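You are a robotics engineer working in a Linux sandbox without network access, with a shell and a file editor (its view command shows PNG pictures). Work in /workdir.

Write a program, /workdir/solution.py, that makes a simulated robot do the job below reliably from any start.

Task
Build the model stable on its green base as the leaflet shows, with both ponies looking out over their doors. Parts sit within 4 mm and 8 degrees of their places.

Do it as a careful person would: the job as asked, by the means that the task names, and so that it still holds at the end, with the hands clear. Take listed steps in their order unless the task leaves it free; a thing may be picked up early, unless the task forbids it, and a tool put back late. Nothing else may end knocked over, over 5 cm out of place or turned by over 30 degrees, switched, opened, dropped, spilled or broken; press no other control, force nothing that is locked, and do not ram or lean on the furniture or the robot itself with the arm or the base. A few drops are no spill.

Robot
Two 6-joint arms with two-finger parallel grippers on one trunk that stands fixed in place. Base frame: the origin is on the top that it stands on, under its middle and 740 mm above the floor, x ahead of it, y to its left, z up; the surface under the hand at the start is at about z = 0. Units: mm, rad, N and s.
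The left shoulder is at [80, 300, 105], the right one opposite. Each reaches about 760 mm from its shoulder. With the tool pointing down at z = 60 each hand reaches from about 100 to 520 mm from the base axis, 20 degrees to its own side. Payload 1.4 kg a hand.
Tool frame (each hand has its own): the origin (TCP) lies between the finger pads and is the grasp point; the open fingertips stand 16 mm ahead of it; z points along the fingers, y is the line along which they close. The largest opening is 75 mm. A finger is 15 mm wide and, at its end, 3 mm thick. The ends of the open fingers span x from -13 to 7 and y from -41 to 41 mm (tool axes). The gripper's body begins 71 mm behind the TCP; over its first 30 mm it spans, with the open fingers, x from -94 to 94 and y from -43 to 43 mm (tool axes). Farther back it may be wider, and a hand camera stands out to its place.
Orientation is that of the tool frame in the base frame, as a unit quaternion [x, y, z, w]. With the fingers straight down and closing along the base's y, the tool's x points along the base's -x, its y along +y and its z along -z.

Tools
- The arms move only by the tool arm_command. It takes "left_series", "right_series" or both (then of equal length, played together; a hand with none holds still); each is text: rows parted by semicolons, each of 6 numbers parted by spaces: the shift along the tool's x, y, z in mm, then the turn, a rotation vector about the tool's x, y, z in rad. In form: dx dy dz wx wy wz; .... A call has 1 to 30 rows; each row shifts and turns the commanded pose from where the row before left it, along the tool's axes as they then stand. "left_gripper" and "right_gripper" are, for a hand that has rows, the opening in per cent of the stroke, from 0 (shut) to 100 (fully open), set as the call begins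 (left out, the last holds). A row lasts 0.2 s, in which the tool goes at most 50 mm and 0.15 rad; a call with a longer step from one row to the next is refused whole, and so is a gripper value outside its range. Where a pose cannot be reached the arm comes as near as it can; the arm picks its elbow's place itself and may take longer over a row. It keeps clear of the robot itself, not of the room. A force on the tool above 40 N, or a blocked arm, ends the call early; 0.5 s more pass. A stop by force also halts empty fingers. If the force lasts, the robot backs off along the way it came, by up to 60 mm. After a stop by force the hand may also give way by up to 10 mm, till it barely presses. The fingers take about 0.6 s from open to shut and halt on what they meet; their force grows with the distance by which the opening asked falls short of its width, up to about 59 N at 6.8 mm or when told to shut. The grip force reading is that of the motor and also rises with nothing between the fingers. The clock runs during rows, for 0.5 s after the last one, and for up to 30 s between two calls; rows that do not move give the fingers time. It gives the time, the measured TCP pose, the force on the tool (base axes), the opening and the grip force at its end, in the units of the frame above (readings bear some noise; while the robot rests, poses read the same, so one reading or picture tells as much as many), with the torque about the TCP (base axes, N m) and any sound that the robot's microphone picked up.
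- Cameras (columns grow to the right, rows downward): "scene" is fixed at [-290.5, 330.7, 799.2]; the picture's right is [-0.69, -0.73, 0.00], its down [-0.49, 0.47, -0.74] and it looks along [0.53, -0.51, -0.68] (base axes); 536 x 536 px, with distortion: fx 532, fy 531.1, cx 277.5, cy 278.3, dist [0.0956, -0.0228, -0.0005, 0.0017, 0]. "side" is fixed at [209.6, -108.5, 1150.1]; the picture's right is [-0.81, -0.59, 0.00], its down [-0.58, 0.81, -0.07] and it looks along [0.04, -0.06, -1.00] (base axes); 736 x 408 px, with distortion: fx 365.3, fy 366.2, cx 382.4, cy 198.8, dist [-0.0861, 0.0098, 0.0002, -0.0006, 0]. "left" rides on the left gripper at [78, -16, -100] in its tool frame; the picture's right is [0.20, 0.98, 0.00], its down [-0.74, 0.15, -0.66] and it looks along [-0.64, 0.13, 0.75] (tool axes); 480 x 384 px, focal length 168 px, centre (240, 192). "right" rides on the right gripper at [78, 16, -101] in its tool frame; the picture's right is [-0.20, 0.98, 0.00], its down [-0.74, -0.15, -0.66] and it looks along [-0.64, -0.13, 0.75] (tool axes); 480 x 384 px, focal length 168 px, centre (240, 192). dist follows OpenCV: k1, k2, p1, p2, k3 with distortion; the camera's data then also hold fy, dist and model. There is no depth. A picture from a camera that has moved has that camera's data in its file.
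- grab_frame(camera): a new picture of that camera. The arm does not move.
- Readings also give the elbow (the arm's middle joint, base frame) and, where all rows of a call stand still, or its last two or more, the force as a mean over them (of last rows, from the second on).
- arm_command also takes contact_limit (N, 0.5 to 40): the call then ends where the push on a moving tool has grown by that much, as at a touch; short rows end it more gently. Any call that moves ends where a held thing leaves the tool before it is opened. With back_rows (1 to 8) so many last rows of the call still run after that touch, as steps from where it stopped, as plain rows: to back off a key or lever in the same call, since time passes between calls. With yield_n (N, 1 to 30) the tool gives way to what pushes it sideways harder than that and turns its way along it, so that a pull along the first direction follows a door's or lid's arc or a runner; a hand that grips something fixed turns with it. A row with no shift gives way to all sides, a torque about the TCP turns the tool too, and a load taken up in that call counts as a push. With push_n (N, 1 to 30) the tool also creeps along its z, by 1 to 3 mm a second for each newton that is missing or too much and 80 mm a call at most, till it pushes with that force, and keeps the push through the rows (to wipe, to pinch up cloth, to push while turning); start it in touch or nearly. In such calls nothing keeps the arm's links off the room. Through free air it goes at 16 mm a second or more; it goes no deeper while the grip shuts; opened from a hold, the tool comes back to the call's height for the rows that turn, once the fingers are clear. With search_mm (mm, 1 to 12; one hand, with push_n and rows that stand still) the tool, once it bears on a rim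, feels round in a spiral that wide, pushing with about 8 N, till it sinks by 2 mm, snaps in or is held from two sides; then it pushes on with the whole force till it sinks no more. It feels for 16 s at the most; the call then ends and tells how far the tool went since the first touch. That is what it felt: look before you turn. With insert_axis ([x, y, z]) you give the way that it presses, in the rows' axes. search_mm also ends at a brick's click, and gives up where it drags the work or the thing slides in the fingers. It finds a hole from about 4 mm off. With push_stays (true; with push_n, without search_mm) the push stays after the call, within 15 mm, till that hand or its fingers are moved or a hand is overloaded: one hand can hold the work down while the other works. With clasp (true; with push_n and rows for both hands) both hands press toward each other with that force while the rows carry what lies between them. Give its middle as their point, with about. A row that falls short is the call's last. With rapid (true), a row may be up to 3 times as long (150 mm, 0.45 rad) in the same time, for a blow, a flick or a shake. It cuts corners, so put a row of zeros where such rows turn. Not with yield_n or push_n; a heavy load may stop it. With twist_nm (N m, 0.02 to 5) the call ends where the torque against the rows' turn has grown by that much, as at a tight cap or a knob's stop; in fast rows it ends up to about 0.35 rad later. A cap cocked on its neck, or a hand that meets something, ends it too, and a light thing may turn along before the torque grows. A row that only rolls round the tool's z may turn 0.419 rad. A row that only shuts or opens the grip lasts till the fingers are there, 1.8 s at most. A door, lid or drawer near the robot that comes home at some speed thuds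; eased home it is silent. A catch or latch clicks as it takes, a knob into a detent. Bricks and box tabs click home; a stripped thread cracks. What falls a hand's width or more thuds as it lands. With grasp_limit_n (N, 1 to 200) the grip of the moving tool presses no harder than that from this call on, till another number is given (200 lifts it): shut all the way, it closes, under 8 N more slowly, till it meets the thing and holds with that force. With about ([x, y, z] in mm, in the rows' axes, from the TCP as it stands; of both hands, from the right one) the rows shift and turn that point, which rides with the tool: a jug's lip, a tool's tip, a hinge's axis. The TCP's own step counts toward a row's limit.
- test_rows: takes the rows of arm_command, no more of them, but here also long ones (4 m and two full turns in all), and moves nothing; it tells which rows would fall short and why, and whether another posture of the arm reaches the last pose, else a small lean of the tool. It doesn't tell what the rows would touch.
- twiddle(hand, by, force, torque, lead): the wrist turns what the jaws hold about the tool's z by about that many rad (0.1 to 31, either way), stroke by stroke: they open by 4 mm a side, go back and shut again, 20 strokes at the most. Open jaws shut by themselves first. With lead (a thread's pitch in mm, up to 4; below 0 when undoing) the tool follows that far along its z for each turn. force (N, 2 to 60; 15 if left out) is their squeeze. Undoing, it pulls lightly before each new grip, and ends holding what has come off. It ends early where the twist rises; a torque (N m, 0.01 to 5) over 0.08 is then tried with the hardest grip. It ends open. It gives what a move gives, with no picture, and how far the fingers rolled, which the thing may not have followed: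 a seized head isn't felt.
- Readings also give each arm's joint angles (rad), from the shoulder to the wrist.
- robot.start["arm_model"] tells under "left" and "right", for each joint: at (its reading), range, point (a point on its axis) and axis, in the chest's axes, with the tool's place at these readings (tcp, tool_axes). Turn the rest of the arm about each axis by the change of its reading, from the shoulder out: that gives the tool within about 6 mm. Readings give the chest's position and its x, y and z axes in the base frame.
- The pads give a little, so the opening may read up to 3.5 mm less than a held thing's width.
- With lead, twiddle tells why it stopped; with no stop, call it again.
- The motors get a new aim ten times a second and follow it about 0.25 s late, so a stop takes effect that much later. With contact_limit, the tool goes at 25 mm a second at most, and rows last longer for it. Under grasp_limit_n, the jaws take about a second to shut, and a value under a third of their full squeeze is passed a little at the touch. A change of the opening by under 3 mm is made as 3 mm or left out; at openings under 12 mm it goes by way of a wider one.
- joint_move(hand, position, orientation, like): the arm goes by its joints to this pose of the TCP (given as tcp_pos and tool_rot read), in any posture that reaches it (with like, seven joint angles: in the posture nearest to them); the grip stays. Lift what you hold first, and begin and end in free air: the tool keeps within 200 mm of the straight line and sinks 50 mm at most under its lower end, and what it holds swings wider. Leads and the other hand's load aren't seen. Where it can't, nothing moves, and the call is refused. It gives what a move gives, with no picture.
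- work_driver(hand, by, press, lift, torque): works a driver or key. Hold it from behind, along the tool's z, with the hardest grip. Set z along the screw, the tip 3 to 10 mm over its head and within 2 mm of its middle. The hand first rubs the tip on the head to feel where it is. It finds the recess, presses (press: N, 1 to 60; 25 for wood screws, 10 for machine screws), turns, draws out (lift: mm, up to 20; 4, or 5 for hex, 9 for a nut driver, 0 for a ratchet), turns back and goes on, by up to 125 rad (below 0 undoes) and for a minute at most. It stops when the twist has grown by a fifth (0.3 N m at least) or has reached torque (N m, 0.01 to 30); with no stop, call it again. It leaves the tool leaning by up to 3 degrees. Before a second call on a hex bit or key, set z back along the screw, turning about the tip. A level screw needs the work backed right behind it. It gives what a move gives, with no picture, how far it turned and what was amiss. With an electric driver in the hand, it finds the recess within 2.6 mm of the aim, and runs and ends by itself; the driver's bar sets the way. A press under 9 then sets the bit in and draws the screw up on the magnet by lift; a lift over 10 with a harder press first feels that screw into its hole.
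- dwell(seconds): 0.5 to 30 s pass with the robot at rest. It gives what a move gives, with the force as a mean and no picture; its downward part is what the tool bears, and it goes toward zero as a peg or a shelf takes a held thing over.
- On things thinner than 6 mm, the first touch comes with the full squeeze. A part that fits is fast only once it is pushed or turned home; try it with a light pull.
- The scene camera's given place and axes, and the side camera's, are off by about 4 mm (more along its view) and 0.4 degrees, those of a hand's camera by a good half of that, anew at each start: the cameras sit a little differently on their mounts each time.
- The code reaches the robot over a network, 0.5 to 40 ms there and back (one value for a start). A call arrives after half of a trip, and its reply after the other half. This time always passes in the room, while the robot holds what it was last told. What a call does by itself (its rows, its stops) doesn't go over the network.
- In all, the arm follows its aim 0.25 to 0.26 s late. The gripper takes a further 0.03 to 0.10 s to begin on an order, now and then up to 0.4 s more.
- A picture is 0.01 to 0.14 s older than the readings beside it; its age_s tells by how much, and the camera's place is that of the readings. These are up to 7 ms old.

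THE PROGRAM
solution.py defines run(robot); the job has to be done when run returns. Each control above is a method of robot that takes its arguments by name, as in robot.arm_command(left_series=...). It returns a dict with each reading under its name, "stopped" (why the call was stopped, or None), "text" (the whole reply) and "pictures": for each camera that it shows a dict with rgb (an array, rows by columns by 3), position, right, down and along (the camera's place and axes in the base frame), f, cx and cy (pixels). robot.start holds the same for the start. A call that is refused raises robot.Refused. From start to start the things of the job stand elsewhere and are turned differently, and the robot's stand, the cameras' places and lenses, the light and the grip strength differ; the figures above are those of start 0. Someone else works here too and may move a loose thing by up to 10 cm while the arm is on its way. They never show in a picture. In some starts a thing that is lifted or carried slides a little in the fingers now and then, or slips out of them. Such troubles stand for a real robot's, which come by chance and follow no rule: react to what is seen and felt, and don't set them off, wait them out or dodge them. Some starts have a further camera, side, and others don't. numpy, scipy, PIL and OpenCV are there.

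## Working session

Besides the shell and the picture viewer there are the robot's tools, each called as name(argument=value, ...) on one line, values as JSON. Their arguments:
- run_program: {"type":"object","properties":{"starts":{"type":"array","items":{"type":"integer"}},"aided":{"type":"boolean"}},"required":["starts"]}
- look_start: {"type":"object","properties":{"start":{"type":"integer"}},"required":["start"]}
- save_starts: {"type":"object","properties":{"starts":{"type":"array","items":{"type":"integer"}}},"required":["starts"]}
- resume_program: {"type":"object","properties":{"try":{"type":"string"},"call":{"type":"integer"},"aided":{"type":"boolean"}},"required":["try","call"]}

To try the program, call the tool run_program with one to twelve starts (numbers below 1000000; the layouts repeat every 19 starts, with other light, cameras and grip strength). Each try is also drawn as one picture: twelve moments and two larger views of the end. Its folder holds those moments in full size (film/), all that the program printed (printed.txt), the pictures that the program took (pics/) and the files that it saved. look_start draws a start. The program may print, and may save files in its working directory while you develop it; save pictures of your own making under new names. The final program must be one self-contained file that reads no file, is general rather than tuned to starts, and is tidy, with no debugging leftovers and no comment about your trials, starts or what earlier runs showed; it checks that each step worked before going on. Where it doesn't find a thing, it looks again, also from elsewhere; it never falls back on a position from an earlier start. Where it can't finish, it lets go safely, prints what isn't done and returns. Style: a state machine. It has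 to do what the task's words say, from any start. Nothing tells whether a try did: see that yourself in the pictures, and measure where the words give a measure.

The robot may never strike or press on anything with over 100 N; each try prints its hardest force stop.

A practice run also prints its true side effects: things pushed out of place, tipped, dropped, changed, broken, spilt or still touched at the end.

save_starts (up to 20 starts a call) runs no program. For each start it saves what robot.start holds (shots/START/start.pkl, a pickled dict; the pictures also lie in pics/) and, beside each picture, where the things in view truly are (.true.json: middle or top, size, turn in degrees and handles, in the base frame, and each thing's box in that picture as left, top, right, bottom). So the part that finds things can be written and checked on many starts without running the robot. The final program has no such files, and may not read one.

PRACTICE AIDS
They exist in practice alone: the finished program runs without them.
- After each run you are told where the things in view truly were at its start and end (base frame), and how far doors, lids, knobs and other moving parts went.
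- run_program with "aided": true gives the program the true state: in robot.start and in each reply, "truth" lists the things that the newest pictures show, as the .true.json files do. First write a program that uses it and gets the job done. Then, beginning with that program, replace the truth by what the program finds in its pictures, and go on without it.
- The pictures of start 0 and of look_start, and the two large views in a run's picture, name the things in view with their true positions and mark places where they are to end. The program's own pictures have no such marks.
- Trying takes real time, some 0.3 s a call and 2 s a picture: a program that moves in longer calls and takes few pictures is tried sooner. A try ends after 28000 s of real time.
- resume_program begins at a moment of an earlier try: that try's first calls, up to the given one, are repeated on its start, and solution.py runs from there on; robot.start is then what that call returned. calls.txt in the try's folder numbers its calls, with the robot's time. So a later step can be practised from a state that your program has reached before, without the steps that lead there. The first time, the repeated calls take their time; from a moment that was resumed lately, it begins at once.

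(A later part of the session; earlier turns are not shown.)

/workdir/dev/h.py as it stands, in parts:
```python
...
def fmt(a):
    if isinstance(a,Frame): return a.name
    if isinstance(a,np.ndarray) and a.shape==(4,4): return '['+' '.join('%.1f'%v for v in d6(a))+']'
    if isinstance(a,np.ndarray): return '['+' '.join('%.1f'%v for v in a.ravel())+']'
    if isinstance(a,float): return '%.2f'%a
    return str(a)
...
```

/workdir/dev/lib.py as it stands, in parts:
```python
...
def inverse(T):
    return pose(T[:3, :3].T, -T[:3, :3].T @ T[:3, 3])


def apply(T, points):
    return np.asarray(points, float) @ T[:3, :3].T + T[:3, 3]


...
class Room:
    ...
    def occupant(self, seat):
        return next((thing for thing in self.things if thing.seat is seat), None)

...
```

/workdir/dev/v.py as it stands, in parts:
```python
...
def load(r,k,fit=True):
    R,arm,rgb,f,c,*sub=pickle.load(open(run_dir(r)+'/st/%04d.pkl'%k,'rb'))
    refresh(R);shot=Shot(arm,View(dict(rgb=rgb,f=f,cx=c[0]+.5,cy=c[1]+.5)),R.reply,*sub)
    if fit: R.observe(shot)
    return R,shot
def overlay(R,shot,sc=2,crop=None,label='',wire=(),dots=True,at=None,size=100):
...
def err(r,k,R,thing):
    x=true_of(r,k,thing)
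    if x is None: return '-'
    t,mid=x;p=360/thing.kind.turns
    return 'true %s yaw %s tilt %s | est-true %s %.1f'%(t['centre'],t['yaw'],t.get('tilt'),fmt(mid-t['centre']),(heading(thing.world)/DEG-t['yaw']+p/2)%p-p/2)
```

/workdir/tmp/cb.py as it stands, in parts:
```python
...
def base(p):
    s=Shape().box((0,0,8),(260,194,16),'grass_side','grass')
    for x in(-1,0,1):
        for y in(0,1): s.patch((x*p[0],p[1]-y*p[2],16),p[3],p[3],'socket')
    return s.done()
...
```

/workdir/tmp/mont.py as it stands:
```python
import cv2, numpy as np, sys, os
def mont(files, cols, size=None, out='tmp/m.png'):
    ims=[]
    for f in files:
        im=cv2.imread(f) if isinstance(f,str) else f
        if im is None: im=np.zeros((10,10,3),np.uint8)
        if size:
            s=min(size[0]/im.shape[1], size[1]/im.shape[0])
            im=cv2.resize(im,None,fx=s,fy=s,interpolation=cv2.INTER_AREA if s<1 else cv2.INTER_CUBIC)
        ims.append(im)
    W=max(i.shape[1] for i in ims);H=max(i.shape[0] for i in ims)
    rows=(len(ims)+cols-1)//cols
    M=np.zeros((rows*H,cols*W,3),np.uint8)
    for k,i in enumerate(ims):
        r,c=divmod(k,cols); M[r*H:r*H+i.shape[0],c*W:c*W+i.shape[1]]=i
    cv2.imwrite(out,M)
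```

View /workdir/tmp/m.png

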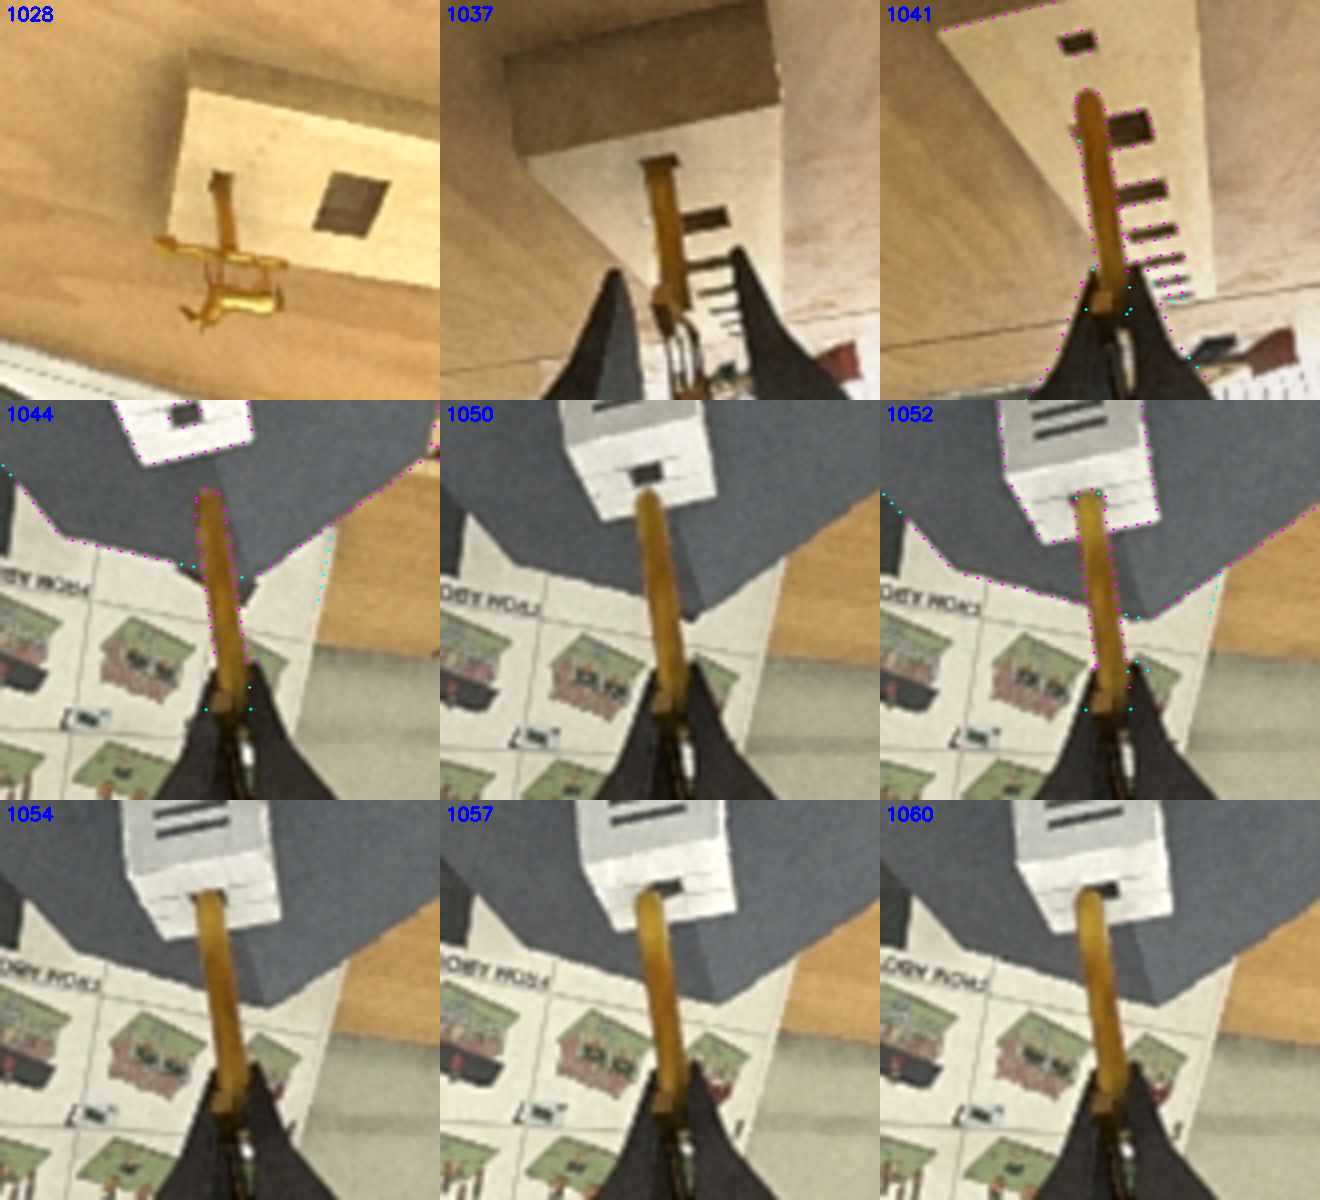

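```bash
cd /workdir; awk '$1>=265 && $1<=325' runs/035_start235/log.txt | cut -c1-150; echo; awk '$1>=690 && $1<=760' runs/035_start234/log.txt | cut -c1-150
```

```text
265 refit post rack 0.87 0.88
265 inspect post 73 63 627 552
265 ===== post [110.0 -30.0] right True [26.0 0.0 71.4 177.3 -0.0 -31.3] 2.37
265 > pick cpu 121 rss 433 t 479
271 take post [2.2 1.0 0.9 -0.2 0.1 -0.0] 62 58 196 158
273 take post [1.1 -0.1 0.0 0.1 0.1 0.0] 73 69 203 163
275 take post [0.8 2.7 1.8 -0.2 0.3 -0.1] 95 87 192 151
277 take post [-0.1 2.1 1.0 -0.3 0.2 -0.3] 96 87 192 155
279 opening 17.3
281 in hand post [-0.2 -0.0 -1.4 0.6 -0.7 -0.1] 100 90 opening 17.3
281 > place cpu 123 rss 433 t 503
281 set
281 signs [-1.0 1.0]
284 refit post 0.77 0.79
284 hold [24.8 -0.9 70.4 -176.8 -0.4 29.8] 120 96 367 348
286 hover [5.9 3.1 0.9 -1.9] [-15.6 -16.7 -0.7] top 10.8
288 hover [1.1 4.6 5.8 -3.2] [-16.1 -15.7 -0.1] top 15.5
290 hover [4.7 2.9 3.7 -1.6] [-15.9 -16.2 -0.3] top 13.6
292 dip [4.4 3.0 -1.4 -1.8] [-16.0 -16.1 -0.6] top 8.4
294 push [-7.6 0.3 -1.2 1.1] [-16.1 -15.0 0.1] top 8.3
294 RETRY
296 refit post 0.88 0.89
296 hold [24.7 -1.1 70.5 -176.6 -2.6 29.8] 126 115 391 375
298 hover [2.0 -1.1 3.9 2.1] [-15.7 -16.2 -1.0] top 13.7
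300 hover [5.1 3.7 4.4 -2.4] [-16.0 -16.1 -0.2] top 14.2
302 dip [3.0 5.4 -2.3 -4.1] [-16.3 -15.7 -0.1] top 7.5
304 push [-0.4 0.9 -3.6 0.5] [-16.0 -16.1 0.1] top 6.3
306 righted [-1.4 -0.9 -4.4 0.7] [-0.5 0.3 -0.7] top -4.3
308 lower [-1.4 -0.9 -4.5 0.6] [-0.5 0.4 -0.7] top -4.4
308 STICKS
311 lower [-1.3 -0.9 -4.7 0.7] [-0.1 0.3 -0.8] top -4.6
311 STICKS
314 lower [-1.3 -0.9 -4.8 0.7] [0.1 0.1 -0.9] top -4.8
314 STICKS
315 RETRY
317 refit post 0.89 0.91
317 hold [24.7 -1.1 70.7 -176.5 -4.4 30.0] 132 122 418 175
319 hover [3.5 3.1 7.0 -2.0] [-15.6 -15.7 -0.8] top 16.6
321 dip [4.8 4.1 -3.3 -2.7] [-16.1 -16.1 -0.1] top 6.5
323 push [-0.4 -0.5 -3.1 1.8] [-16.1 -16.2 -0.4] top 6.8
325 righted [-1.2 -0.9 -1.7 0.7] [-0.8 0.5 -0.6] top -1.4
325 RETRY

690 refit wall 0.90 0.89
690 left wall [0.1 0.5 0.3 -0.0 0.2 0.4] 133 124 [66.0 53.0] [38.0 28.0]
690 > choose cpu 235 rss 428 t 1133
690 > plan cpu 235 rss 428 t 1133
692 refit panel rack 0.89 0.89
692 inspect door 60 49 394 357
692 ===== door [-55.0 -30.0] right True [-19.1 0.0 53.1 -0.0 -170.0 -0.0] 4.03
692 > pick cpu 236 rss 428 t 1140
697 take door [0.7 0.8 -0.6 -0.1 -0.1 -0.1] 59 45 542 509
699 take door [-0.6 0.1 -0.8 -0.2 -0.2 0.1] 60 47 517 491
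701 take door [-0.6 -0.0 -0.8 -0.2 -0.2 0.1] 59 44 486 459
703 opening 4.2
705 in hand door [0.4 -0.1 0.5 -0.1 0.4 0.1] 51 38 opening 4.2
705 > place cpu 237 rss 428 t 1152
705 set
705 signs [-1.0 0.0]
708 refit door 0.60 0.63
708 hold [-18.2 -0.0 53.8 -0.1 -169.4 0.0] 45 30 872 769
710 hover [1.2 -0.3 5.5 0.1] [-0.0 -5.5 0.2] top 15.2
712 dip [1.7 -0.6 -2.5 -0.3] [-0.1 -5.4 0.2] top 6.9
714 push [2.1 -0.9 -2.5 -0.9] [-0.5 -6.6 -0.0] top 9.2
716 push [1.9 -1.7 -2.7 -1.9] [-0.7 -6.6 -0.1] top 9.0
718 push [2.5 -1.7 -2.8 -1.6] [-0.5 -6.7 0.0] top 9.1
720 push [1.2 -1.0 -2.4 -0.9] [-0.4 -6.8 0.1] top 9.5
722 TRACK door 0.12 [-10.4 -0.0 -0.8 -0.0 9.4 0.0]
722 righted [1.2 -3.1 -4.8 -2.7] [-0.9 1.3 0.2] top -4.8
724 TRACK door 0.11 [-6.9 -0.0 -1.1 -0.0 7.1 0.0]
724 lower [12.8 -3.8 -8.1 -2.2] [-2.3 0.1 0.9] top -8.1
724 STICKS
727 TRACK door 0.09 [-5.5 -0.0 -0.5 -0.0 8.5 0.0]
727 lower [15.3 -3.9 -5.2 -3.1] [-2.0 2.0 0.5] top -5.2
727 STICKS
730 lower [3.9 0.1 -43.2 0.2] [-0.2 -0.9 0.0] top -41.6
732 lower [6.4 -1.0 -72.0 -1.0] [0.1 -1.4 0.0] top -69.5
734 lower [10.2 -1.4 -76.3 -1.1] [-0.3 -2.8 0.2] top -71.3
734 STICKS
737 lower [9.4 -1.9 -77.8 -1.3] [-0.4 -2.7 0.3] top -73.1
737 STICKS
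740 lower [9.7 -1.5 -76.7 -1.4] [-0.9 -3.1 0.1] top -71.2
740 STICKS
741 RETRY
743 refit door 0.59 0.78
743 hold [12.3 -0.3 50.5 -0.0 -133.6 -0.5] 53 45 690 570
745 hover [1.8 1.5 -1.6 3.1] [0.5 -4.6 0.9] top 6.4
747 hover [1.7 3.2 2.3 2.7] [0.8 -5.4 -0.3] top 11.8
749 hover [2.7 1.7 3.9 1.6] [0.2 -5.6 -0.1] top 13.7
751 hover [1.4 0.4 4.1 0.6] [-0.0 -5.7 0.1] top 14.2
753 dip [4.7 -0.8 -2.0 -0.3] [0.1 -6.6 0.3] top 9.5
755 push [2.5 -0.4 -1.9 0.1] [-0.4 -7.0 0.2] top 10.3
755 RETRY
757 refit door 0.72 0.72
757 hold [12.4 -0.3 51.0 -0.2 -132.9 -0.5] 41 33 669 543
759 hover [0.4 -0.2 1.5 -1.1] [0.6 -5.1 -0.5] top 10.5
```

```bash
cd /workdir; sed -n 100,394p src/30_vision.py
```

```text
        distinct = norm(TONES[paints[1]] - TONES[paints[0]], axis=1) > 0.3
        keep = (own & (abs(depth) < 2e-4)).any(0) & (depth < 1e-3).all(0)
        if any_background:
            keep &= (distinct | (paints >= ROUGH).any(0)) & ((paints < ROUGH) | ~own).all(0)
        else:
            keep &= distinct & (paints < ROUGH).all(0)
            for step in (-2.5, 2.5):
                keep[keep] = self.cast(pixels[keep] + step * normals[keep])[1] < ROUGH
        return Edges(self.view, *(values[keep] for values in (points, normals, paints.T, item)))


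class Edges:
    """Points at which a picture should show an edge, and the search for these edges."""
    STEP = 0.5

    def __init__(self, view, points, normals, paints, item):
        self.view, self.points, self.normals, self.paints, self.item = view, points, normals, paints, item
        self.offsets = self.profiles = self.strength = None

    def slopes(self):
        """How far each point moves along its normal in the picture for a twist in the camera's frame."""
        depth = self.points[:, 2:]
        inward = -np.sum(self.normals * self.points[:, :2], 1, keepdims=True) / depth
        gradient = np.hstack([self.normals, inward]) * self.view.focal / depth
        return np.hstack([gradient, np.cross(self.points, gradient)])

    def scan(self, reach):
        """Reads the picture across each edge; strength is 1 where the colour changes as much as expected."""
        steps = np.arange(-reach - 2.5, reach + 2.6, self.STEP)
        across = self.view.project(self.points)[:, None] + steps[:, None] * self.normals[:, None]
        sideways = (self.normals[:, ::-1] * [1, -1])[:, None]
        self.profiles = sum(self.view.colours(across + k * sideways) for k in (-1, 0, 1)) / 3
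        tones = tone(self.profiles)
        contrast = TONES[self.paints[:, 1]] - TONES[self.paints[:, 0]]
        expected = contrast / np.sum(contrast ** 2, 1, keepdims=True)
        self.strength = np.einsum("nsk,nk->ns", tones[:, 7:-3] - tones[:, 3:-7], expected)
        self.offsets = steps[5:-5]

    def locate(self, expected, reach):
        """The offset and strength of the best edge near each expected offset."""
        away = (self.offsets - expected[:, None]) / reach
        best = (np.minimum(self.strength, 1) + 0.1 * self.strength - 0.3 * away ** 2 - 9 * (abs(away) > 1)).argmax(1)
        rows, middle, around = np.arange(len(best))[:, None], best[:, None] + 5, np.arange(-4, 5)
        light = (self.profiles[rows, middle + np.arange(-5, 6)] / 255) ** 2.2
        rise = np.einsum("nsk,nk->ns", light[:, 2:] - light[:, :-2], light[:, 8] - light[:, 2])
        rise = np.maximum(rise - 0.5 * rise[:, 2:-2].max(1, keepdims=True), 0) + 1e-9
        return self.offsets[best] + self.STEP * (rise @ around) / rise.sum(1), self.strength[rows[:, 0], best]


def match_outline(view, shape, seen, others, root, random):
    """Seeks a shape near a pose in the camera's frame, even where it has moved far in the picture. The columns of root
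    are its likely twists in its own frame. Tells the best twist and how much more of the outline shows after it."""
    tones = tone(view.rgb)

    def shown(edges, own, twists, blur):
        """How well each edge point shows, with the right paints on its sides, after each of these twists."""
        moved = own @ Rotation.from_rotvec(twists[:, 3:]).as_matrix().transpose(0, 2, 1) + twists[:, None, :3]
        pixels = view.project(apply(seen, moved))
        sides = np.array([cv2.remap(tones, (pixels + step * edges.normals).astype(np.float32), None, cv2.INTER_LINEAR,
                                    borderMode=cv2.BORDER_REPLICATE) for step in (-blur, blur)])
        paints = edges.paints.T[:, None]
        miss = np.sum(((sides - TONES[paints]) * (0.7, 0.7, 0.4)) ** 2, -1) * (paints < ROUGH)
        return np.tanh(norm(sides[1] - sides[0], axis=2) / (0.4 * blur)) / np.prod(1 + miss, 0)

    def climb(best, widths):
        T = seen @ twist(root @ best)
        edges = Render(view, [(shape, T)] + others).edges([0], 1.5, any_background=True)
        if len(edges.item) < 20:
            return best, 0.0
        own, best = apply(inverse(T), edges.points), best[None]
        weights = (0.3 + norm(edges.slopes() @ adjoint(T) @ root, axis=1)) ** 0.7
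        for width in widths:
            steps = width * random.normal(size=(400, root.shape[1])) * random.random((400, 1))
            tries = np.vstack([best, best[random.integers(len(best), size=400)] + steps])
            scores = shown(edges, own, tries @ root.T, 0.8 + 0.6 * width) @ weights / weights.sum()
            scores -= 0.002 * np.sum(tries ** 2, 1)
            best = tries[np.argsort(-scores)[:10]]
        return best[0], scores.max()

    best = start = np.zeros(root.shape[1])
    for widths in ((2.5, 1.5, 0.8, 0.4, 0.2), (0.8, 0.4, 0.2, 0.1), (0.1, 0.05)):
        best, score = climb(best, widths)
    return root @ best, score - climb(start, (0.1, 0.05))[1]


# ---------------------------------------------------------------- what is known of the room

class Frame:
    """A frame whose pose in its parent's is estimated, with a shape if it is a thing."""
    size = 6

    def __init__(self, name, parent, local, shape=None):
        self.name, self.parent, self.local, self.shape = name, parent, local, shape
        self.slot = None

    @property
    def world(self):
        return self.local if self.parent is None else self.parent.world @ self.local

    def chain(self):
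        return [self] + ([] if self.parent is None else self.parent.chain())

    def motions(self):
        """Its twist in the base frame for each of its errors, which are twists in its parent's frame."""
        return np.eye(6) if self.parent is None else adjoint(self.parent.world)

    def root(self, spread):
        """The errors that go with standard deviations along its own axes."""
        return adjoint(self.local) * spread

    def correct(self, change):
        self.local = expm(np.block([[skew(change[3:]), change[:3, None]], [np.zeros(4)]])) @ self.local


class Tool(Frame):
    """A hand's true frame. Its joints read wrong by a constant, a sag and some play, and its shoulder is a little off."""
    size = 21
    PLAY = np.array([2.5, 2.0, 2.5, 2.5, 5.0, 3.0]) * 1e-3
    SPREAD = np.r_[3, 3, 3, 0.008, 0.008, 0.008, 0.045, 0.02, 0.045, np.full(6, 0.005), PLAY]
    # The constant errors turn a hand that points down in mid-reach, but hardly shift its fingertips.
    SHIFTS = np.hstack([np.eye(3), -joint_motions((-338, 0, -20), (0, 0.44, 1.29, 1.42, 0, 0))[:3], np.zeros((3, 12))])

    def __init__(self, side):
        super().__init__(side + " hand", None, np.eye(4))
        self.side, self.errors, self.angles = side, np.zeros(self.size), np.zeros(6)

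    @property
    def shoulder(self):
        return SHOULDERS[self.side] + self.SHIFTS @ self.errors

    def gains(self, angles):
        """How the errors add to the joint angles in this posture."""
        motions = joint_motions(self.shoulder, angles)
        weight = apply(forward(self.shoulder, angles), (-40, 0, -110))
        levers = -(motions[2] + motions[3] * weight[1] - motions[4] * weight[0]) / [1, 300, 300, 150, 150, 150]
        return np.hstack([np.zeros((6, 3)), np.eye(6), np.diag(levers), np.eye(6)])

    def true_angles(self, angles):
        return angles + self.gains(angles) @ self.errors

    def read_angles(self, true):
        return true - self.gains(true) @ self.errors

    def set_angles(self, angles):
        self.angles = angles
        self.local = forward(self.shoulder, self.true_angles(angles))

    def motions(self):
        motions = joint_motions(self.shoulder, self.true_angles(self.angles)) @ self.gains(self.angles)
        motions[:3] += self.SHIFTS
        return motions

    def root(self, spread):
        return np.diag(spread)

    def correct(self, change):
        self.errors = self.errors + change
        self.set_angles(self.angles)


class Estimate:
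    """A Kalman filter over all frames, fed with the edges that pictures show."""
    PIXEL_NOISE = 0.8

    def __init__(self):
        self.frames, self.covariance = [], np.zeros((0, 0))
        self.random = np.random.default_rng(0)

    def add(self, frame, spread):
        start = len(self.covariance)
        frame.slot = slice(start, start + frame.size)
        self.frames.append(frame)
        self.covariance = np.pad(self.covariance, (0, frame.size))
        self.loosen(frame, spread)
        return frame

    def loosen(self, frame, spread, own_axes=True):
        self.widen(frame, frame.root(spread) if own_axes else np.diag(spread))

    def widen(self, frame, root):
        self.covariance[frame.slot, frame.slot] += root @ root.T

    def put(self, frame, parent, local, spread, own_axes=True):
        """Forgets what was known of a frame and gives it a new parent and pose."""
        frame.parent, frame.local = parent, local
        self.covariance[frame.slot], self.covariance[:, frame.slot] = 0, 0
        self.loosen(frame, spread, own_axes)

    def remember(self):
        return self.covariance.copy(), [{**vars(frame)} for frame in self.frames]

    def recall(self, memory):
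        self.covariance = memory[0].copy()
        for frame, state in zip(self.frames, memory[1]):
            vars(frame).update(state)

    def joints_read(self, tool, angles):
        """The play of a joint is drawn anew as far as the arm has moved."""
        moved = abs(angles - tool.angles)
        kept = np.where(moved > 5e-4, 0.8, 0.98) * np.exp(-norm(moved) / 0.3)
        play = slice(tool.slot.stop - 6, tool.slot.stop)
        self.covariance[play] *= kept[:, None]
        self.covariance[:, play] *= kept
        self.covariance[play, play] += np.diag(tool.PLAY ** 2 * (1 - kept ** 2))
        tool.errors = tool.errors * np.r_[np.ones(tool.size - 6), kept]
        tool.set_angles(angles)

    def motions(self, frame, seen_from):
        """The twist of a frame in the frame seen_from, for each of the filter's states."""
        result = np.zeros((6, len(self.covariance)))
        for sign, chain in ((1, frame.chain()), (-1, seen_from.chain())):
            for link in chain:
                result[:, link.slot] += sign * link.motions()
        return adjoint(inverse(seen_from.world)) @ result

    def spread(self, frame, seen_from):
        """The standard deviations of a frame's pose against another, along its own axes."""
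        motions = self.motions(seen_from, frame)
        return np.sqrt(np.maximum(np.diag(motions @ self.covariance @ motions.T), 0))

    def correct(self, change):
        for frame in self.frames:
            if change[frame.slot].any():
                frame.correct(change[frame.slot])

    def observe(self, view, camera, things, others):
        """Fits the things to a picture; others only hide them. Tells how much of each thing's outline was found."""
        values, vectors = np.linalg.eigh(self.covariance)
        root = vectors[:, values > 1e-12] * np.sqrt(values[values > 1e-12])
        state, information = np.zeros(root.shape[1]), np.eye(root.shape[1])
        for turn in range(3):
            edges = self.expected_edges(view, camera, things, others)
            if len(edges.item) < 5:
                break
            effect = self.effect(edges, camera, things) @ root
            reach = np.clip(np.ceil(3 * np.percentile(norm(effect, axis=1), 80)), 3, 24) if turn == 0 else 5 - turn
            edges.scan(reach + 2)
            step = self.search(edges, effect) if turn == 0 else np.zeros(len(state))
            step, information = self.refine(edges, effect, state, step, (4.0, 2.5, 2.0)[turn])
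            self.correct(root @ step)
            state += step
        self.covariance = root @ np.linalg.solve(information, root.T)
        return self.support(view, camera, things, others)

    @staticmethod
    def expected_edges(view, camera, things, others):
        back = inverse(camera.world)
        render = Render(view, [(thing.shape, back @ thing.world) for thing in things + others])
        return render.edges(list(range(len(things))))

    def effect(self, edges, camera, things):
        """How far each edge point moves in the picture for each of the filter's states."""
        slopes, effect = edges.slopes(), np.zeros((len(edges.item), len(self.covariance)))
        for k in np.unique(edges.item):
            effect[edges.item == k] = slopes[edges.item == k] @ self.motions(things[k], camera)
        return effect

    def search(self, edges, effect):
        """Tries many likely states at once and narrows in on the one that meets the most edges."""
        values, vectors = np.linalg.eigh(effect.T @ effect)
        vectors = vectors[:, values > 100][:, -14:]
        shifts = (effect @ vectors / edges.STEP).astype(np.float32)
        gain = np.clip(edges.strength, 0, 0.8).astype(np.float32)
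        rows, middle = np.arange(len(gain)) * gain.shape[1], gain.shape[1] // 2
        best = np.zeros((1, vectors.shape[1]))
        for width in (1.2, 0.6, 0.4, 0.25, 0.15, 0.1, 0.05):
            moved = self.random.normal(size=(400, best.shape[1])) * (self.random.random((400, best.shape[1])) < 0.6)
            tries = np.vstack([best, best[self.random.integers(len(best), size=400)] + width * moved])
            blur = 0.5 + 0.3 * width * np.median(norm(shifts, axis=1))
            smooth = cv2.GaussianBlur(gain, (2 * int(2 * blur) + 1, 1), blur).ravel()
            where = np.clip(tries.astype(np.float32) @ shifts.T + (middle + 0.5), 0, 2 * middle).astype(np.int32)
            score = 0.5 * smooth[rows + where].sum(1) - 0.5 * np.sum(tries ** 2, 1)
            best = tries[np.argsort(-score)[:8]]
        return vectors @ best[0]

    def refine(self, edges, effect, state, step, reach):
        """Robust least squares on the edges' offsets."""
        for width in (reach / 2, reach / 4, 0.45):
            offsets, strength = edges.locate(effect @ step, reach)
            for _ in range(2):
                miss = (offsets - effect @ step) / width
                weights = np.clip(4 * strength - 0.6, 0, 1) / (1 + miss ** 2) ** 1.5 / self.PIXEL_NOISE ** 2
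                information = effect.T @ (weights[:, None] * effect) + np.eye(len(state))
                step = np.linalg.solve(information, effect.T @ (weights * offsets) - state)
        return step, information

    def support(self, view, camera, things, others):
        """For each thing, how many edge points should show and how many of them do."""
        edges = self.expected_edges(view, camera, things, others)
        found = np.zeros(len(edges.item), bool)
        if len(found):
            edges.scan(2)
            offsets, strength = edges.locate(np.zeros(len(found)), 1.5)
            found = (abs(offsets) < 1.0) & (strength > 0.25)
        return {thing: (np.sum(edges.item == k), np.sum(found[edges.item == k])) for k, thing in enumerate(things)}
```

```bash
cd /workdir; cat > tmp/a.py <<'E'
from v import *
r='035_start235'
ims=[]
for k in (284,290,292,294,296,302,304,306,314,317,321,325):
    R,shot=load(r,k);t=shot.arm.held
    ims.append(overlay(R,shot,4,label=k,at=apply(t.world,(0,0,10)),size=(90,80)))
    print(k,err(r,k,R,t),'||',err(r,k,R,R.base), fmt(R.reply['right_wrist_force']))
mont(ims,4)
E
./r tmp/a.py
```

```text
284 true [425.0, -469.0, 94.0] yaw 127.0 tilt 23 | est-true [3.0 -2.1 -0.3] -2.6 || true [390.0, -346.0, 8.0] yaw -55.0 tilt 0 | est-true [2.4 -0.6 0.0] -0.4 [0.7, -0.7, -0.2]
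290 true [423.0, -470.0, 79.0] yaw 128.0 tilt 23 | est-true [2.7 -1.3 -0.3] -3.7 || true [390.0, -346.0, 8.0] yaw -55.0 tilt 0 | est-true [2.1 -0.0 0.0] -0.3 [3.9, -3.0, 0.7]
292 true [423.0, -470.0, 74.0] yaw 128.0 tilt 23 | est-true [3.2 -0.9 -0.5] -3.8 || true [390.0, -346.0, 8.0] yaw -55.0 tilt 0 | est-true [2.3 0.4 0.0] -0.2 [1.7, -1.1, 0.9]
294 true [427.0, -481.0, 74.0] yaw 129.0 tilt 22 | est-true [2.8 -1.4 -0.2] -4.3 || true [390.0, -346.0, 8.0] yaw -55.0 tilt 0 | est-true [2.3 -0.5 0.0] -0.4 [-0.7, 0.9, 0.7]
296 true [428.0, -482.0, 85.0] yaw 129.0 tilt 22 | est-true [2.6 -1.3 -0.7] -4.4 || true [390.0, -346.0, 8.0] yaw -55.0 tilt 0 | est-true [2.3 -0.3 0.0] -0.3 [-1.5, 1.6, -0.2]
302 true [425.0, -470.0, 73.0] yaw 129.0 tilt 23 | est-true [4.0 0.1 -0.4] -4.2 || true [390.0, -346.0, 8.0] yaw -55.0 tilt 0 | est-true [2.4 1.0 0.0] -0.1 [0.1, 0.6, 0.5]
304 true [424.0, -475.0, 72.0] yaw 130.0 tilt 23 | est-true [2.9 -1.8 -0.7] -5.3 || true [390.0, -346.0, 8.0] yaw -55.0 tilt 0 | est-true [2.3 -0.2 0.0] -0.4 [-2.4, 2.6, -0.4]
306 true [427.0, -454.0, 70.0] yaw 126.0 tilt 1 | est-true [3.4 -0.8 0.1] -1.9 || true [390.0, -346.0, 8.0] yaw -55.0 tilt 0 | est-true [2.5 0.3 0.0] -0.1 [-0.1, 0.1, 0.1]
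314 true [427.0, -453.0, 70.0] yaw 127.0 tilt 0 | est-true [3.8 -0.5 -0.3] -2.8 || true [389.0, -346.0, 8.0] yaw -55.0 tilt 0 | est-true [3.0 1.2 0.0] 0.1 [1.8, -1.6, 3.4]
317 true [428.0, -452.0, 78.0] yaw 127.0 tilt 0 | est-true [3.2 0.0 -0.3] -2.8 || true [389.0, -345.0, 12.0] yaw -55.0 tilt 2 | est-true [1.9 -0.5 -4.0] -0.3 [-1.0, 1.2, -5.7]
321 true [424.0, -468.0, 72.0] yaw 130.0 tilt 23 | est-true [2.4 -2.1 -0.5] -5.0 || true [389.0, -345.0, 8.0] yaw -55.0 tilt 0 | est-true [2.1 -0.9 0.0] 0.1 [-1.2, 1.9, -0.4]
325 true [427.0, -453.0, 73.0] yaw 128.0 tilt 1 | est-true [3.0 -0.8 -0.1] -3.3 || true [389.0, -345.0, 8.0] yaw -55.0 tilt 0 | est-true [2.7 -0.1 0.0] 0.3 [0.1, 0.3, 4.4]
```

View /workdir/tmp/m.png

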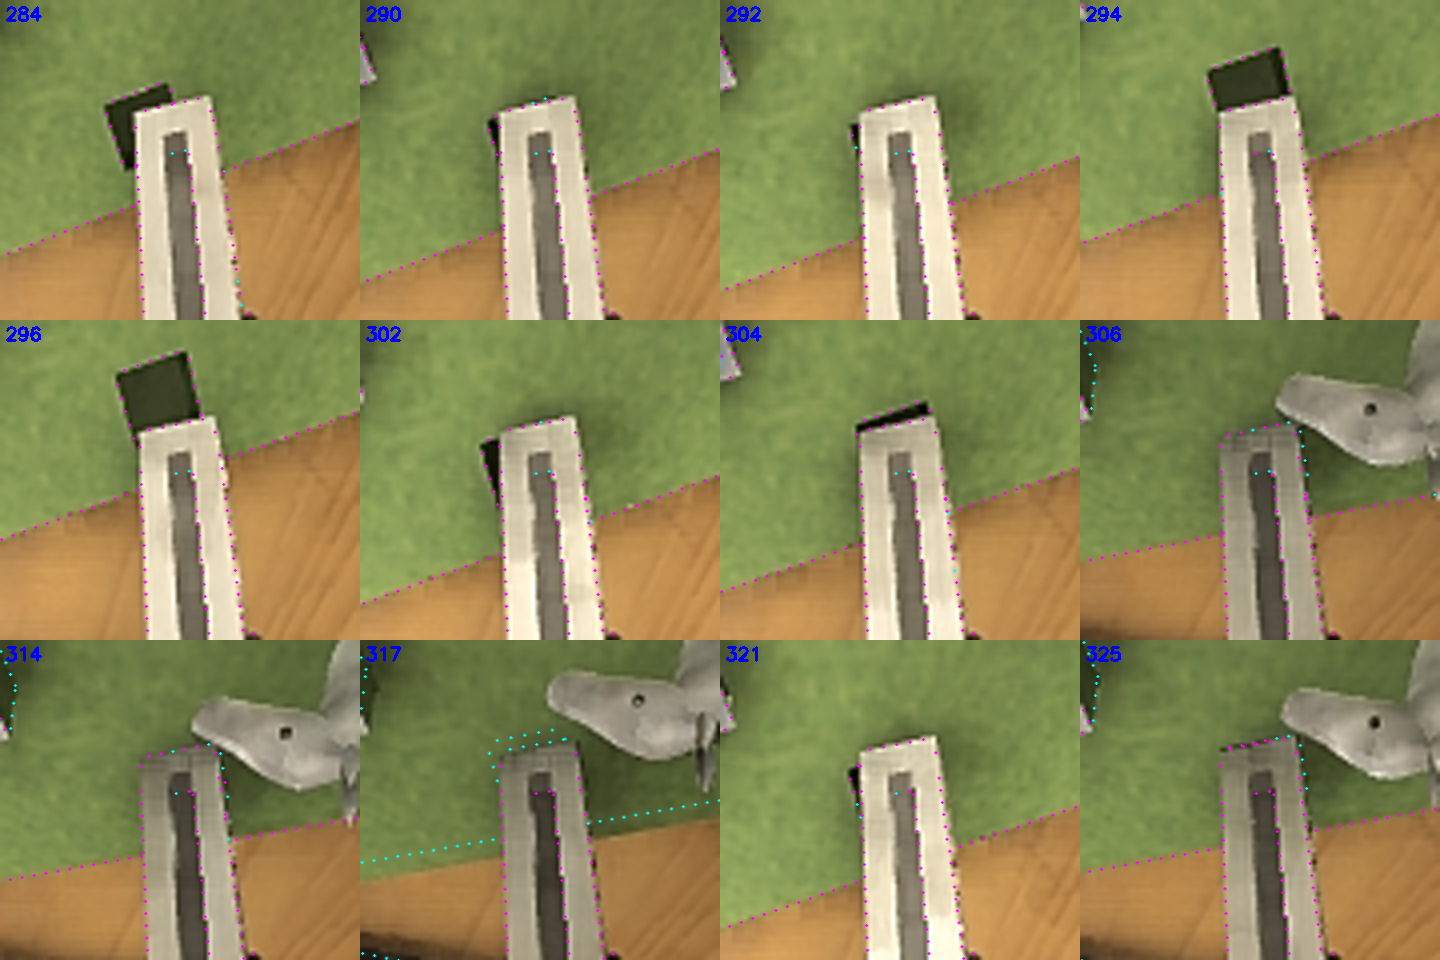

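```bash
cd /workdir; cat > tmp/a.py <<'E'
from v import *
r='035_start234'
ims=[]
for k in (705,708,710,712,714,720,722,724):
    R,shot=load(r,k);t=shot.arm.held
    ims.append(overlay(R,shot,3,label=k,at=apply(t.world,(-30,0,20)),size=(120,170),dots=k in (708,712,722)))
    print(k,err(r,k,R,t),'||',err(r,k,R,R.base), fmt(R.reply['right_wrist_force']))
    print('    ',[err(r,k,R,R.occupant(s)).split('|')[-1] for s in (R.steps[2][3],R.steps[2][4])], fmt(inverse(R.base.world)@t.world))
mont(ims,4)
E
./r tmp/a.py; sed -n '/^def door_shape/,/^$/p;/^def post_shape/,/^$/p;/^def vane_shape/,/^$/p;/^def wall_shape/,/^$/p' src/20_shapes.py; grep -n "^[A-Z_, ]* = " src/20_shapes.py | cut -c1-170
```

```text
705 true [247.0, -54.0, 57.0] yaw -4.0 tilt 0 | est-true [-0.4 -1.2 -0.2] 0.4 || true [296.0, -274.0, 8.0] yaw -138.0 tilt 0 | est-true [0.0 0.0 0.0] 0.4 [-0.2, -0.9, -1.1]
     [' est-true [0.1 0.3 0.5] 0.4', ' est-true [-0.2 0.2 0.5] 0.4'] [-110.7 -195.0 28.8 -0.5 0.1 134.0]
708 true [314.0, -217.0, 163.0] yaw 42.0 tilt 1 | est-true [1.0 1.7 5.7] 0.4 || true [296.0, -274.0, 8.0] yaw -138.0 tilt 0 | est-true [-0.3 0.6 0.0] 0.4 [0.0, 0.4, -1.6]
     [' est-true [-0.2 0.6 0.5] 0.4', ' est-true [-0.8 0.3 0.5] 0.4'] [-56.4 -29.8 140.9 -9.2 0.2 -179.7]
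710 true [314.0, -218.0, 155.0] yaw 42.0 tilt 1 | est-true [1.0 1.8 5.2] 0.4 || true [296.0, -274.0, 8.0] yaw -138.0 tilt 0 | est-true [-0.2 0.5 0.0] 0.3 [1.2, 0.3, 1.2]
     [' est-true [0.0 0.5 0.5] 0.4', ' est-true [-0.6 0.2 0.5] 0.3'] [-55.5 -29.3 132.3 -8.6 0.0 -179.7]
712 true [314.0, -217.0, 147.0] yaw 42.0 tilt 1 | est-true [1.2 1.2 5.1] 0.4 || true [296.0, -274.0, 8.0] yaw -138.0 tilt 0 | est-true [-0.5 0.8 0.0] 0.4 [1.3, 0.5, 0.9]
     [' est-true [-0.4 0.7 0.5] 0.4', ' est-true [-1.0 0.4 0.5] 0.3'] [-55.9 -29.1 124.2 -8.4 0.2 -179.8]
714 true [314.0, -218.0, 148.0] yaw 42.0 tilt 1 | est-true [1.3 2.0 5.1] 0.2 || true [296.0, -274.0, 8.0] yaw -138.0 tilt 0 | est-true [-0.4 0.9 0.0] 0.4 [0.8, 0.5, 4.1]
     [' est-true [-0.5 0.6 0.5] 0.5', ' est-true [-0.7 0.6 1.5] 0.3'] [-56.3 -28.6 125.3 10.4 -0.8 179.5]
720 true [314.0, -218.0, 149.0] yaw 42.0 tilt 1 | est-true [0.7 1.3 4.3] 0.4 || true [296.0, -274.0, 8.0] yaw -138.0 tilt 0 | est-true [-0.4 1.0 0.0] 0.4 [-1.4, -0.5, 9.6]
     [' est-true [-1.2 0.0 0.5] 0.5', ' est-true [-0.7 0.5 1.5] 0.3'] [-55.3 -28.5 125.5 10.6 -0.6 179.6]
722 true [318.0, -217.0, 138.0] yaw 42.0 tilt 11 | est-true [0.8 1.8 6.0] 0.5 || true [296.0, -274.0, 8.0] yaw -138.0 tilt 0 | est-true [-0.5 1.0 0.0] 0.5 [-0.6, 1.6, 12.3]
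     [' est-true [-1.2 0.4 0.5] -1.4', ' est-true [-0.8 1.4 1.5] 0.2'] [-55.6 -26.5 116.0 2.0 1.4 -179.9]
724 true [326.0, -207.0, 137.0] yaw 43.0 tilt 12 | est-true [1.0 0.2 4.7] -0.0 || true [296.0, -274.0, 8.0] yaw -138.0 tilt 0 | est-true [-0.5 0.9 0.0] 0.1 [-3.2, -0.1, 18.0]
     [' est-true [-5.0 -2.7 0.5] -0.8', ' est-true [-4.1 -1.6 0.5] -0.3'] [-67.8 -27.0 113.8 0.1 3.6 -179.1]
def post_shape():
    shape = Shape().box((-9, -9, 0), (9, 9, SOCKET_DEPTH), "white", solid=False)
    shape.box((-4.1, -4.1, SOCKET_DEPTH), (4.1, 4.1, POST_HEIGHT), "groove", "white top", solid=False)
    for x, y in itertools.product((-9, 2.85), repeat=2):
        shape.box((x, y, SOCKET_DEPTH), (x + 6.15, y + 6.15, POST_HEIGHT), "white", "white top", solid=False)
    return shape.solid((-9, -9, 0), (9, 9, POST_HEIGHT)).done("white")

def wall_shape():
    return panel_shape("red", WALL_HEIGHT, [(50.4, 95.2, 99.9, "white"), (17.2, 53, 82.5, "white"),
                                            (14.5, 55.5, 80, "unknown")], "red", "red top")

def door_shape():
    return panel_shape("green", DOOR_HEIGHT, [(44, 0, 55, "white"), (38, 5, 50, "unknown")], "green top")

def vane_shape():
    """A stem with a round end under an arrow that points along x, with a horse on it."""
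    ring = np.array([(np.sin(a), np.cos(a)) for a in np.arange(6) * np.pi / 3])
    end = list(itertools.product((-1.4, 1.4), (-1.6, 1.6), [0.5]))
    shape = Shape().hull(end + [(x, y, z) for x, y in (3.2, 3) * ring for z in (2.7, 46.5)], "gold")
    shape.hull([(x, y, 48 + z) for z, y in 1.7 * ring for x in (-18, 15.5)], "gold")
    shape.hull([(15.5, y, 48 + z) for z, y in 4.5 * ring] + [(23, 0, 48)], "gold")
    shape.box((-15, -3, 51), (9, 3, 69), "unknown", solid=False).box((4, -1.5, 69), (16, 1.5, 77), "unknown", solid=False)
    return shape.solid((-3, -3, 0), (3, 3, 46)).solid((-18, -3, 46), (16, 3, 77)).solid((15, -4, 44), (23, 4, 52)).done("gold")

3:PAINTS = {
13:PAINT = {name: index for index, name in enumerate(PAINTS)}
14:ROUGH = PAINT["brown coat"]  # From this paint on, faces are too inexact to have edges that count.
104:BASE_TOP, SOCKET_DEPTH, RECESS_DEPTH, RACK_TOP, RACK_FLOOR, VANE_DEPTH = 16.0, 11.0, 4.3, 19.5, 5.0, 16.3
105:POST_HEIGHT, PANEL_HALF, WALL_HEIGHT, DOOR_HEIGHT = 117.0, 50.5, 100.0, 56.0
106:SOCKETS = [(x, y) for y in (80, -30) for x in (-110, 0, 110)]
107:STALLS, TROUGH_PLACE = [(-55, 25), (55, 25)], (55, -72)
108:POST_HOLES, VANE_HOLE = [48.0 * (k - 2.5) for k in range(6)], 163.2
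109:PANEL_SLOTS = [39.0 * (3 - k) for k in range(7)]
110:CUPOLA_HALF, CUPOLA_TOP = 13.0, 72.0
213:FINGER = np.array([(16, 4.8, -4.3, 0, 3), (3, 5.4, -17.5, 0, 5), (-11.5, 5.4, -29.5, 0.7, 7.5),
```

View /workdir/tmp/m.png

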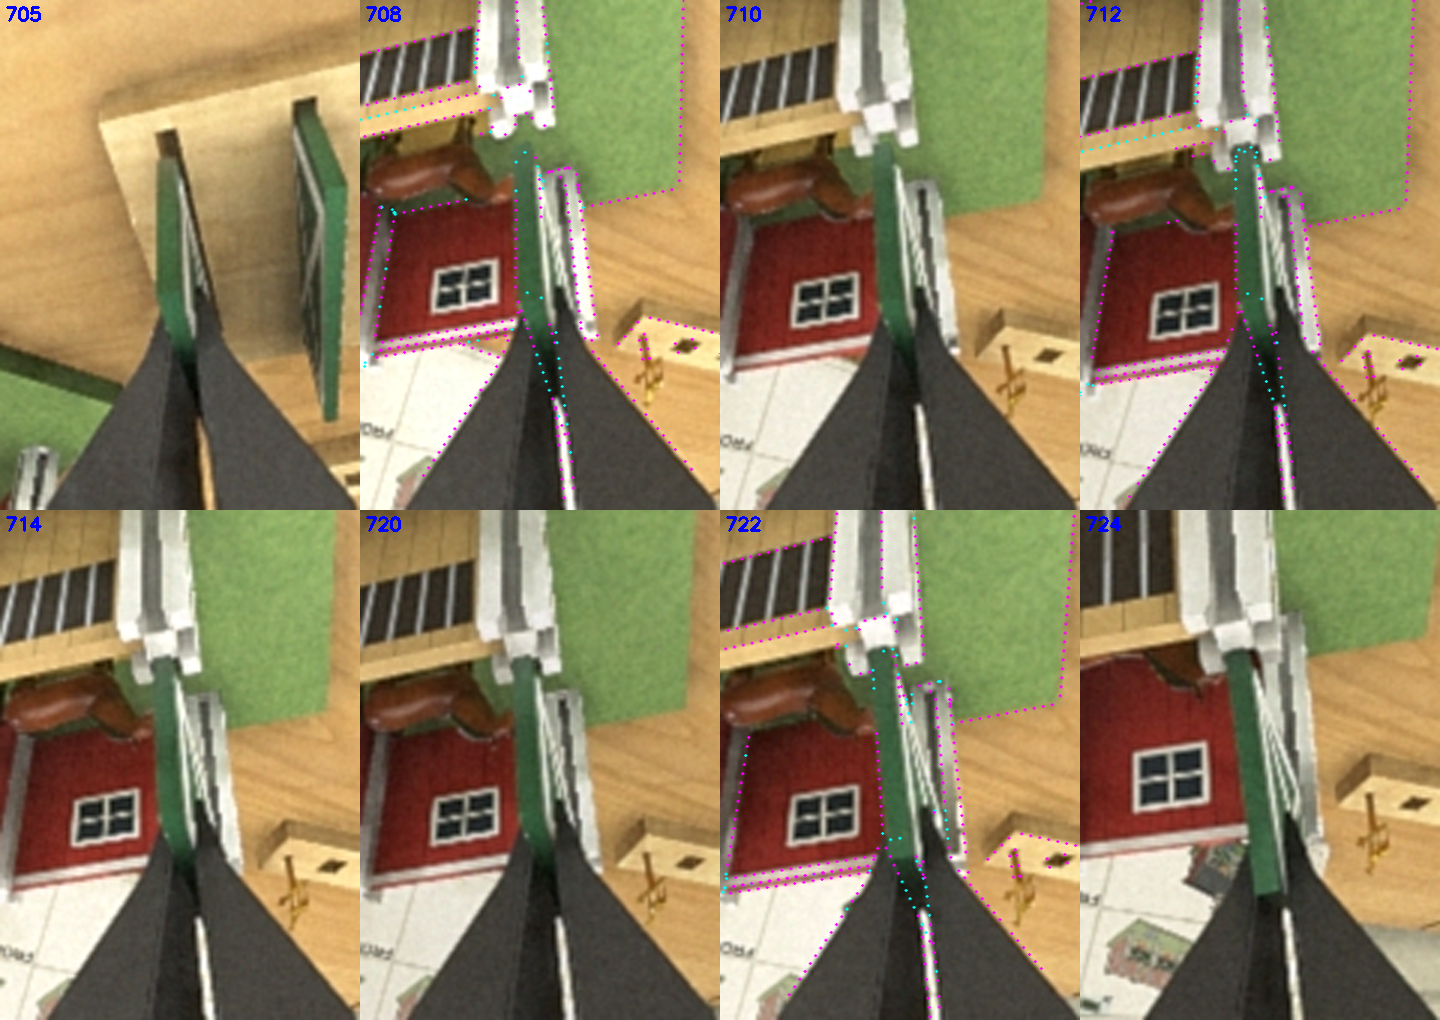

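```bash
cd /workdir; ls runs/035_start234/film; ./r - <<'E'
from mont import mont
import glob,pickle,numpy as np
f=sorted(glob.glob('runs/035_start234/film/*'))
mont(f[2:10],4,(400,400))
np.set_printoptions(precision=2,suppress=True)
for n in (0,1,2,3,4,5,6,7,8,9):
    s=pickle.load(open('shots/%d/start.pkl'%n,'rb'))['pictures'];c=s['scene'];print(n,np.round(c['position']),np.round(c['along'],2),c['f'],c['rgb'].shape,'side' in s)
E
cat tmp/slips.py | head -30
```

```text
00_0s.png
01_39s.png
02_152s.png
03_216s.png
04_307s.png
05_426s.png
06_668s.png
07_918s.png
08_1140s.png
09_1331s.png
10_1640s.png
11_1872s.png
0 [-290.  331.  799.] [ 0.53 -0.51 -0.68] 532.0 (536, 536, 3) True
1 [-389.  368.  711.] [ 0.65 -0.49 -0.58] 559.9 (536, 536, 3) True
2 [-101. -390.  881.] [ 0.29  0.57 -0.77] 471.7 (536, 536, 3) True
3 [   93. -1387.  1497.] [ 0.16  0.65 -0.74] 730.5 (536, 536, 3) True
4 [-196.  214. 1049.] [ 0.43 -0.39 -0.81] 670.9 (536, 536, 3) True
5 [443. 828. 987.] [-0.21 -0.43 -0.88] 401.3 (536, 536, 3) True
6 [ -651. -1038.  1508.] [ 0.55  0.42 -0.72] 676.2 (536, 536, 3) True
7 [-292.  397.  849.] [ 0.54 -0.5  -0.68] 730.5 (536, 536, 3) True
8 [  29. -356.  988.] [ 0.18  0.55 -0.81] 581.2 (536, 536, 3) True
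9 [-273. -886.  740.] [ 0.5   0.61 -0.62] 404.7 (536, 536, 3) True
from v import *
Room.note=lambda *a:0
for r in sys.argv[1:]:
    prev=None;n=0;out=[]
    for k in looks(r):
        R,arm,*_=pickle.load(open(run_dir(r)+'/st/%04d.pkl'%k,'rb'))
        t=arm.held
        if t is None: prev=None;continue
        x=true_of(r,k,t)
        if x is None: continue
        c=apply(inverse(arm.tool.world),x[0]['centre'])
        if prev is None: n+=1;k0=k;t0=R.reply['time']
        elif norm(c-prev)>3.6: out.append('%s@%d(+%d,%.0fs) %s'%(t.name,k,k-k0,R.reply['time']-t0,fmt(arm.tool.world[:3,:3]@(c-prev))))
        prev=c
    print(r,n,out)
```

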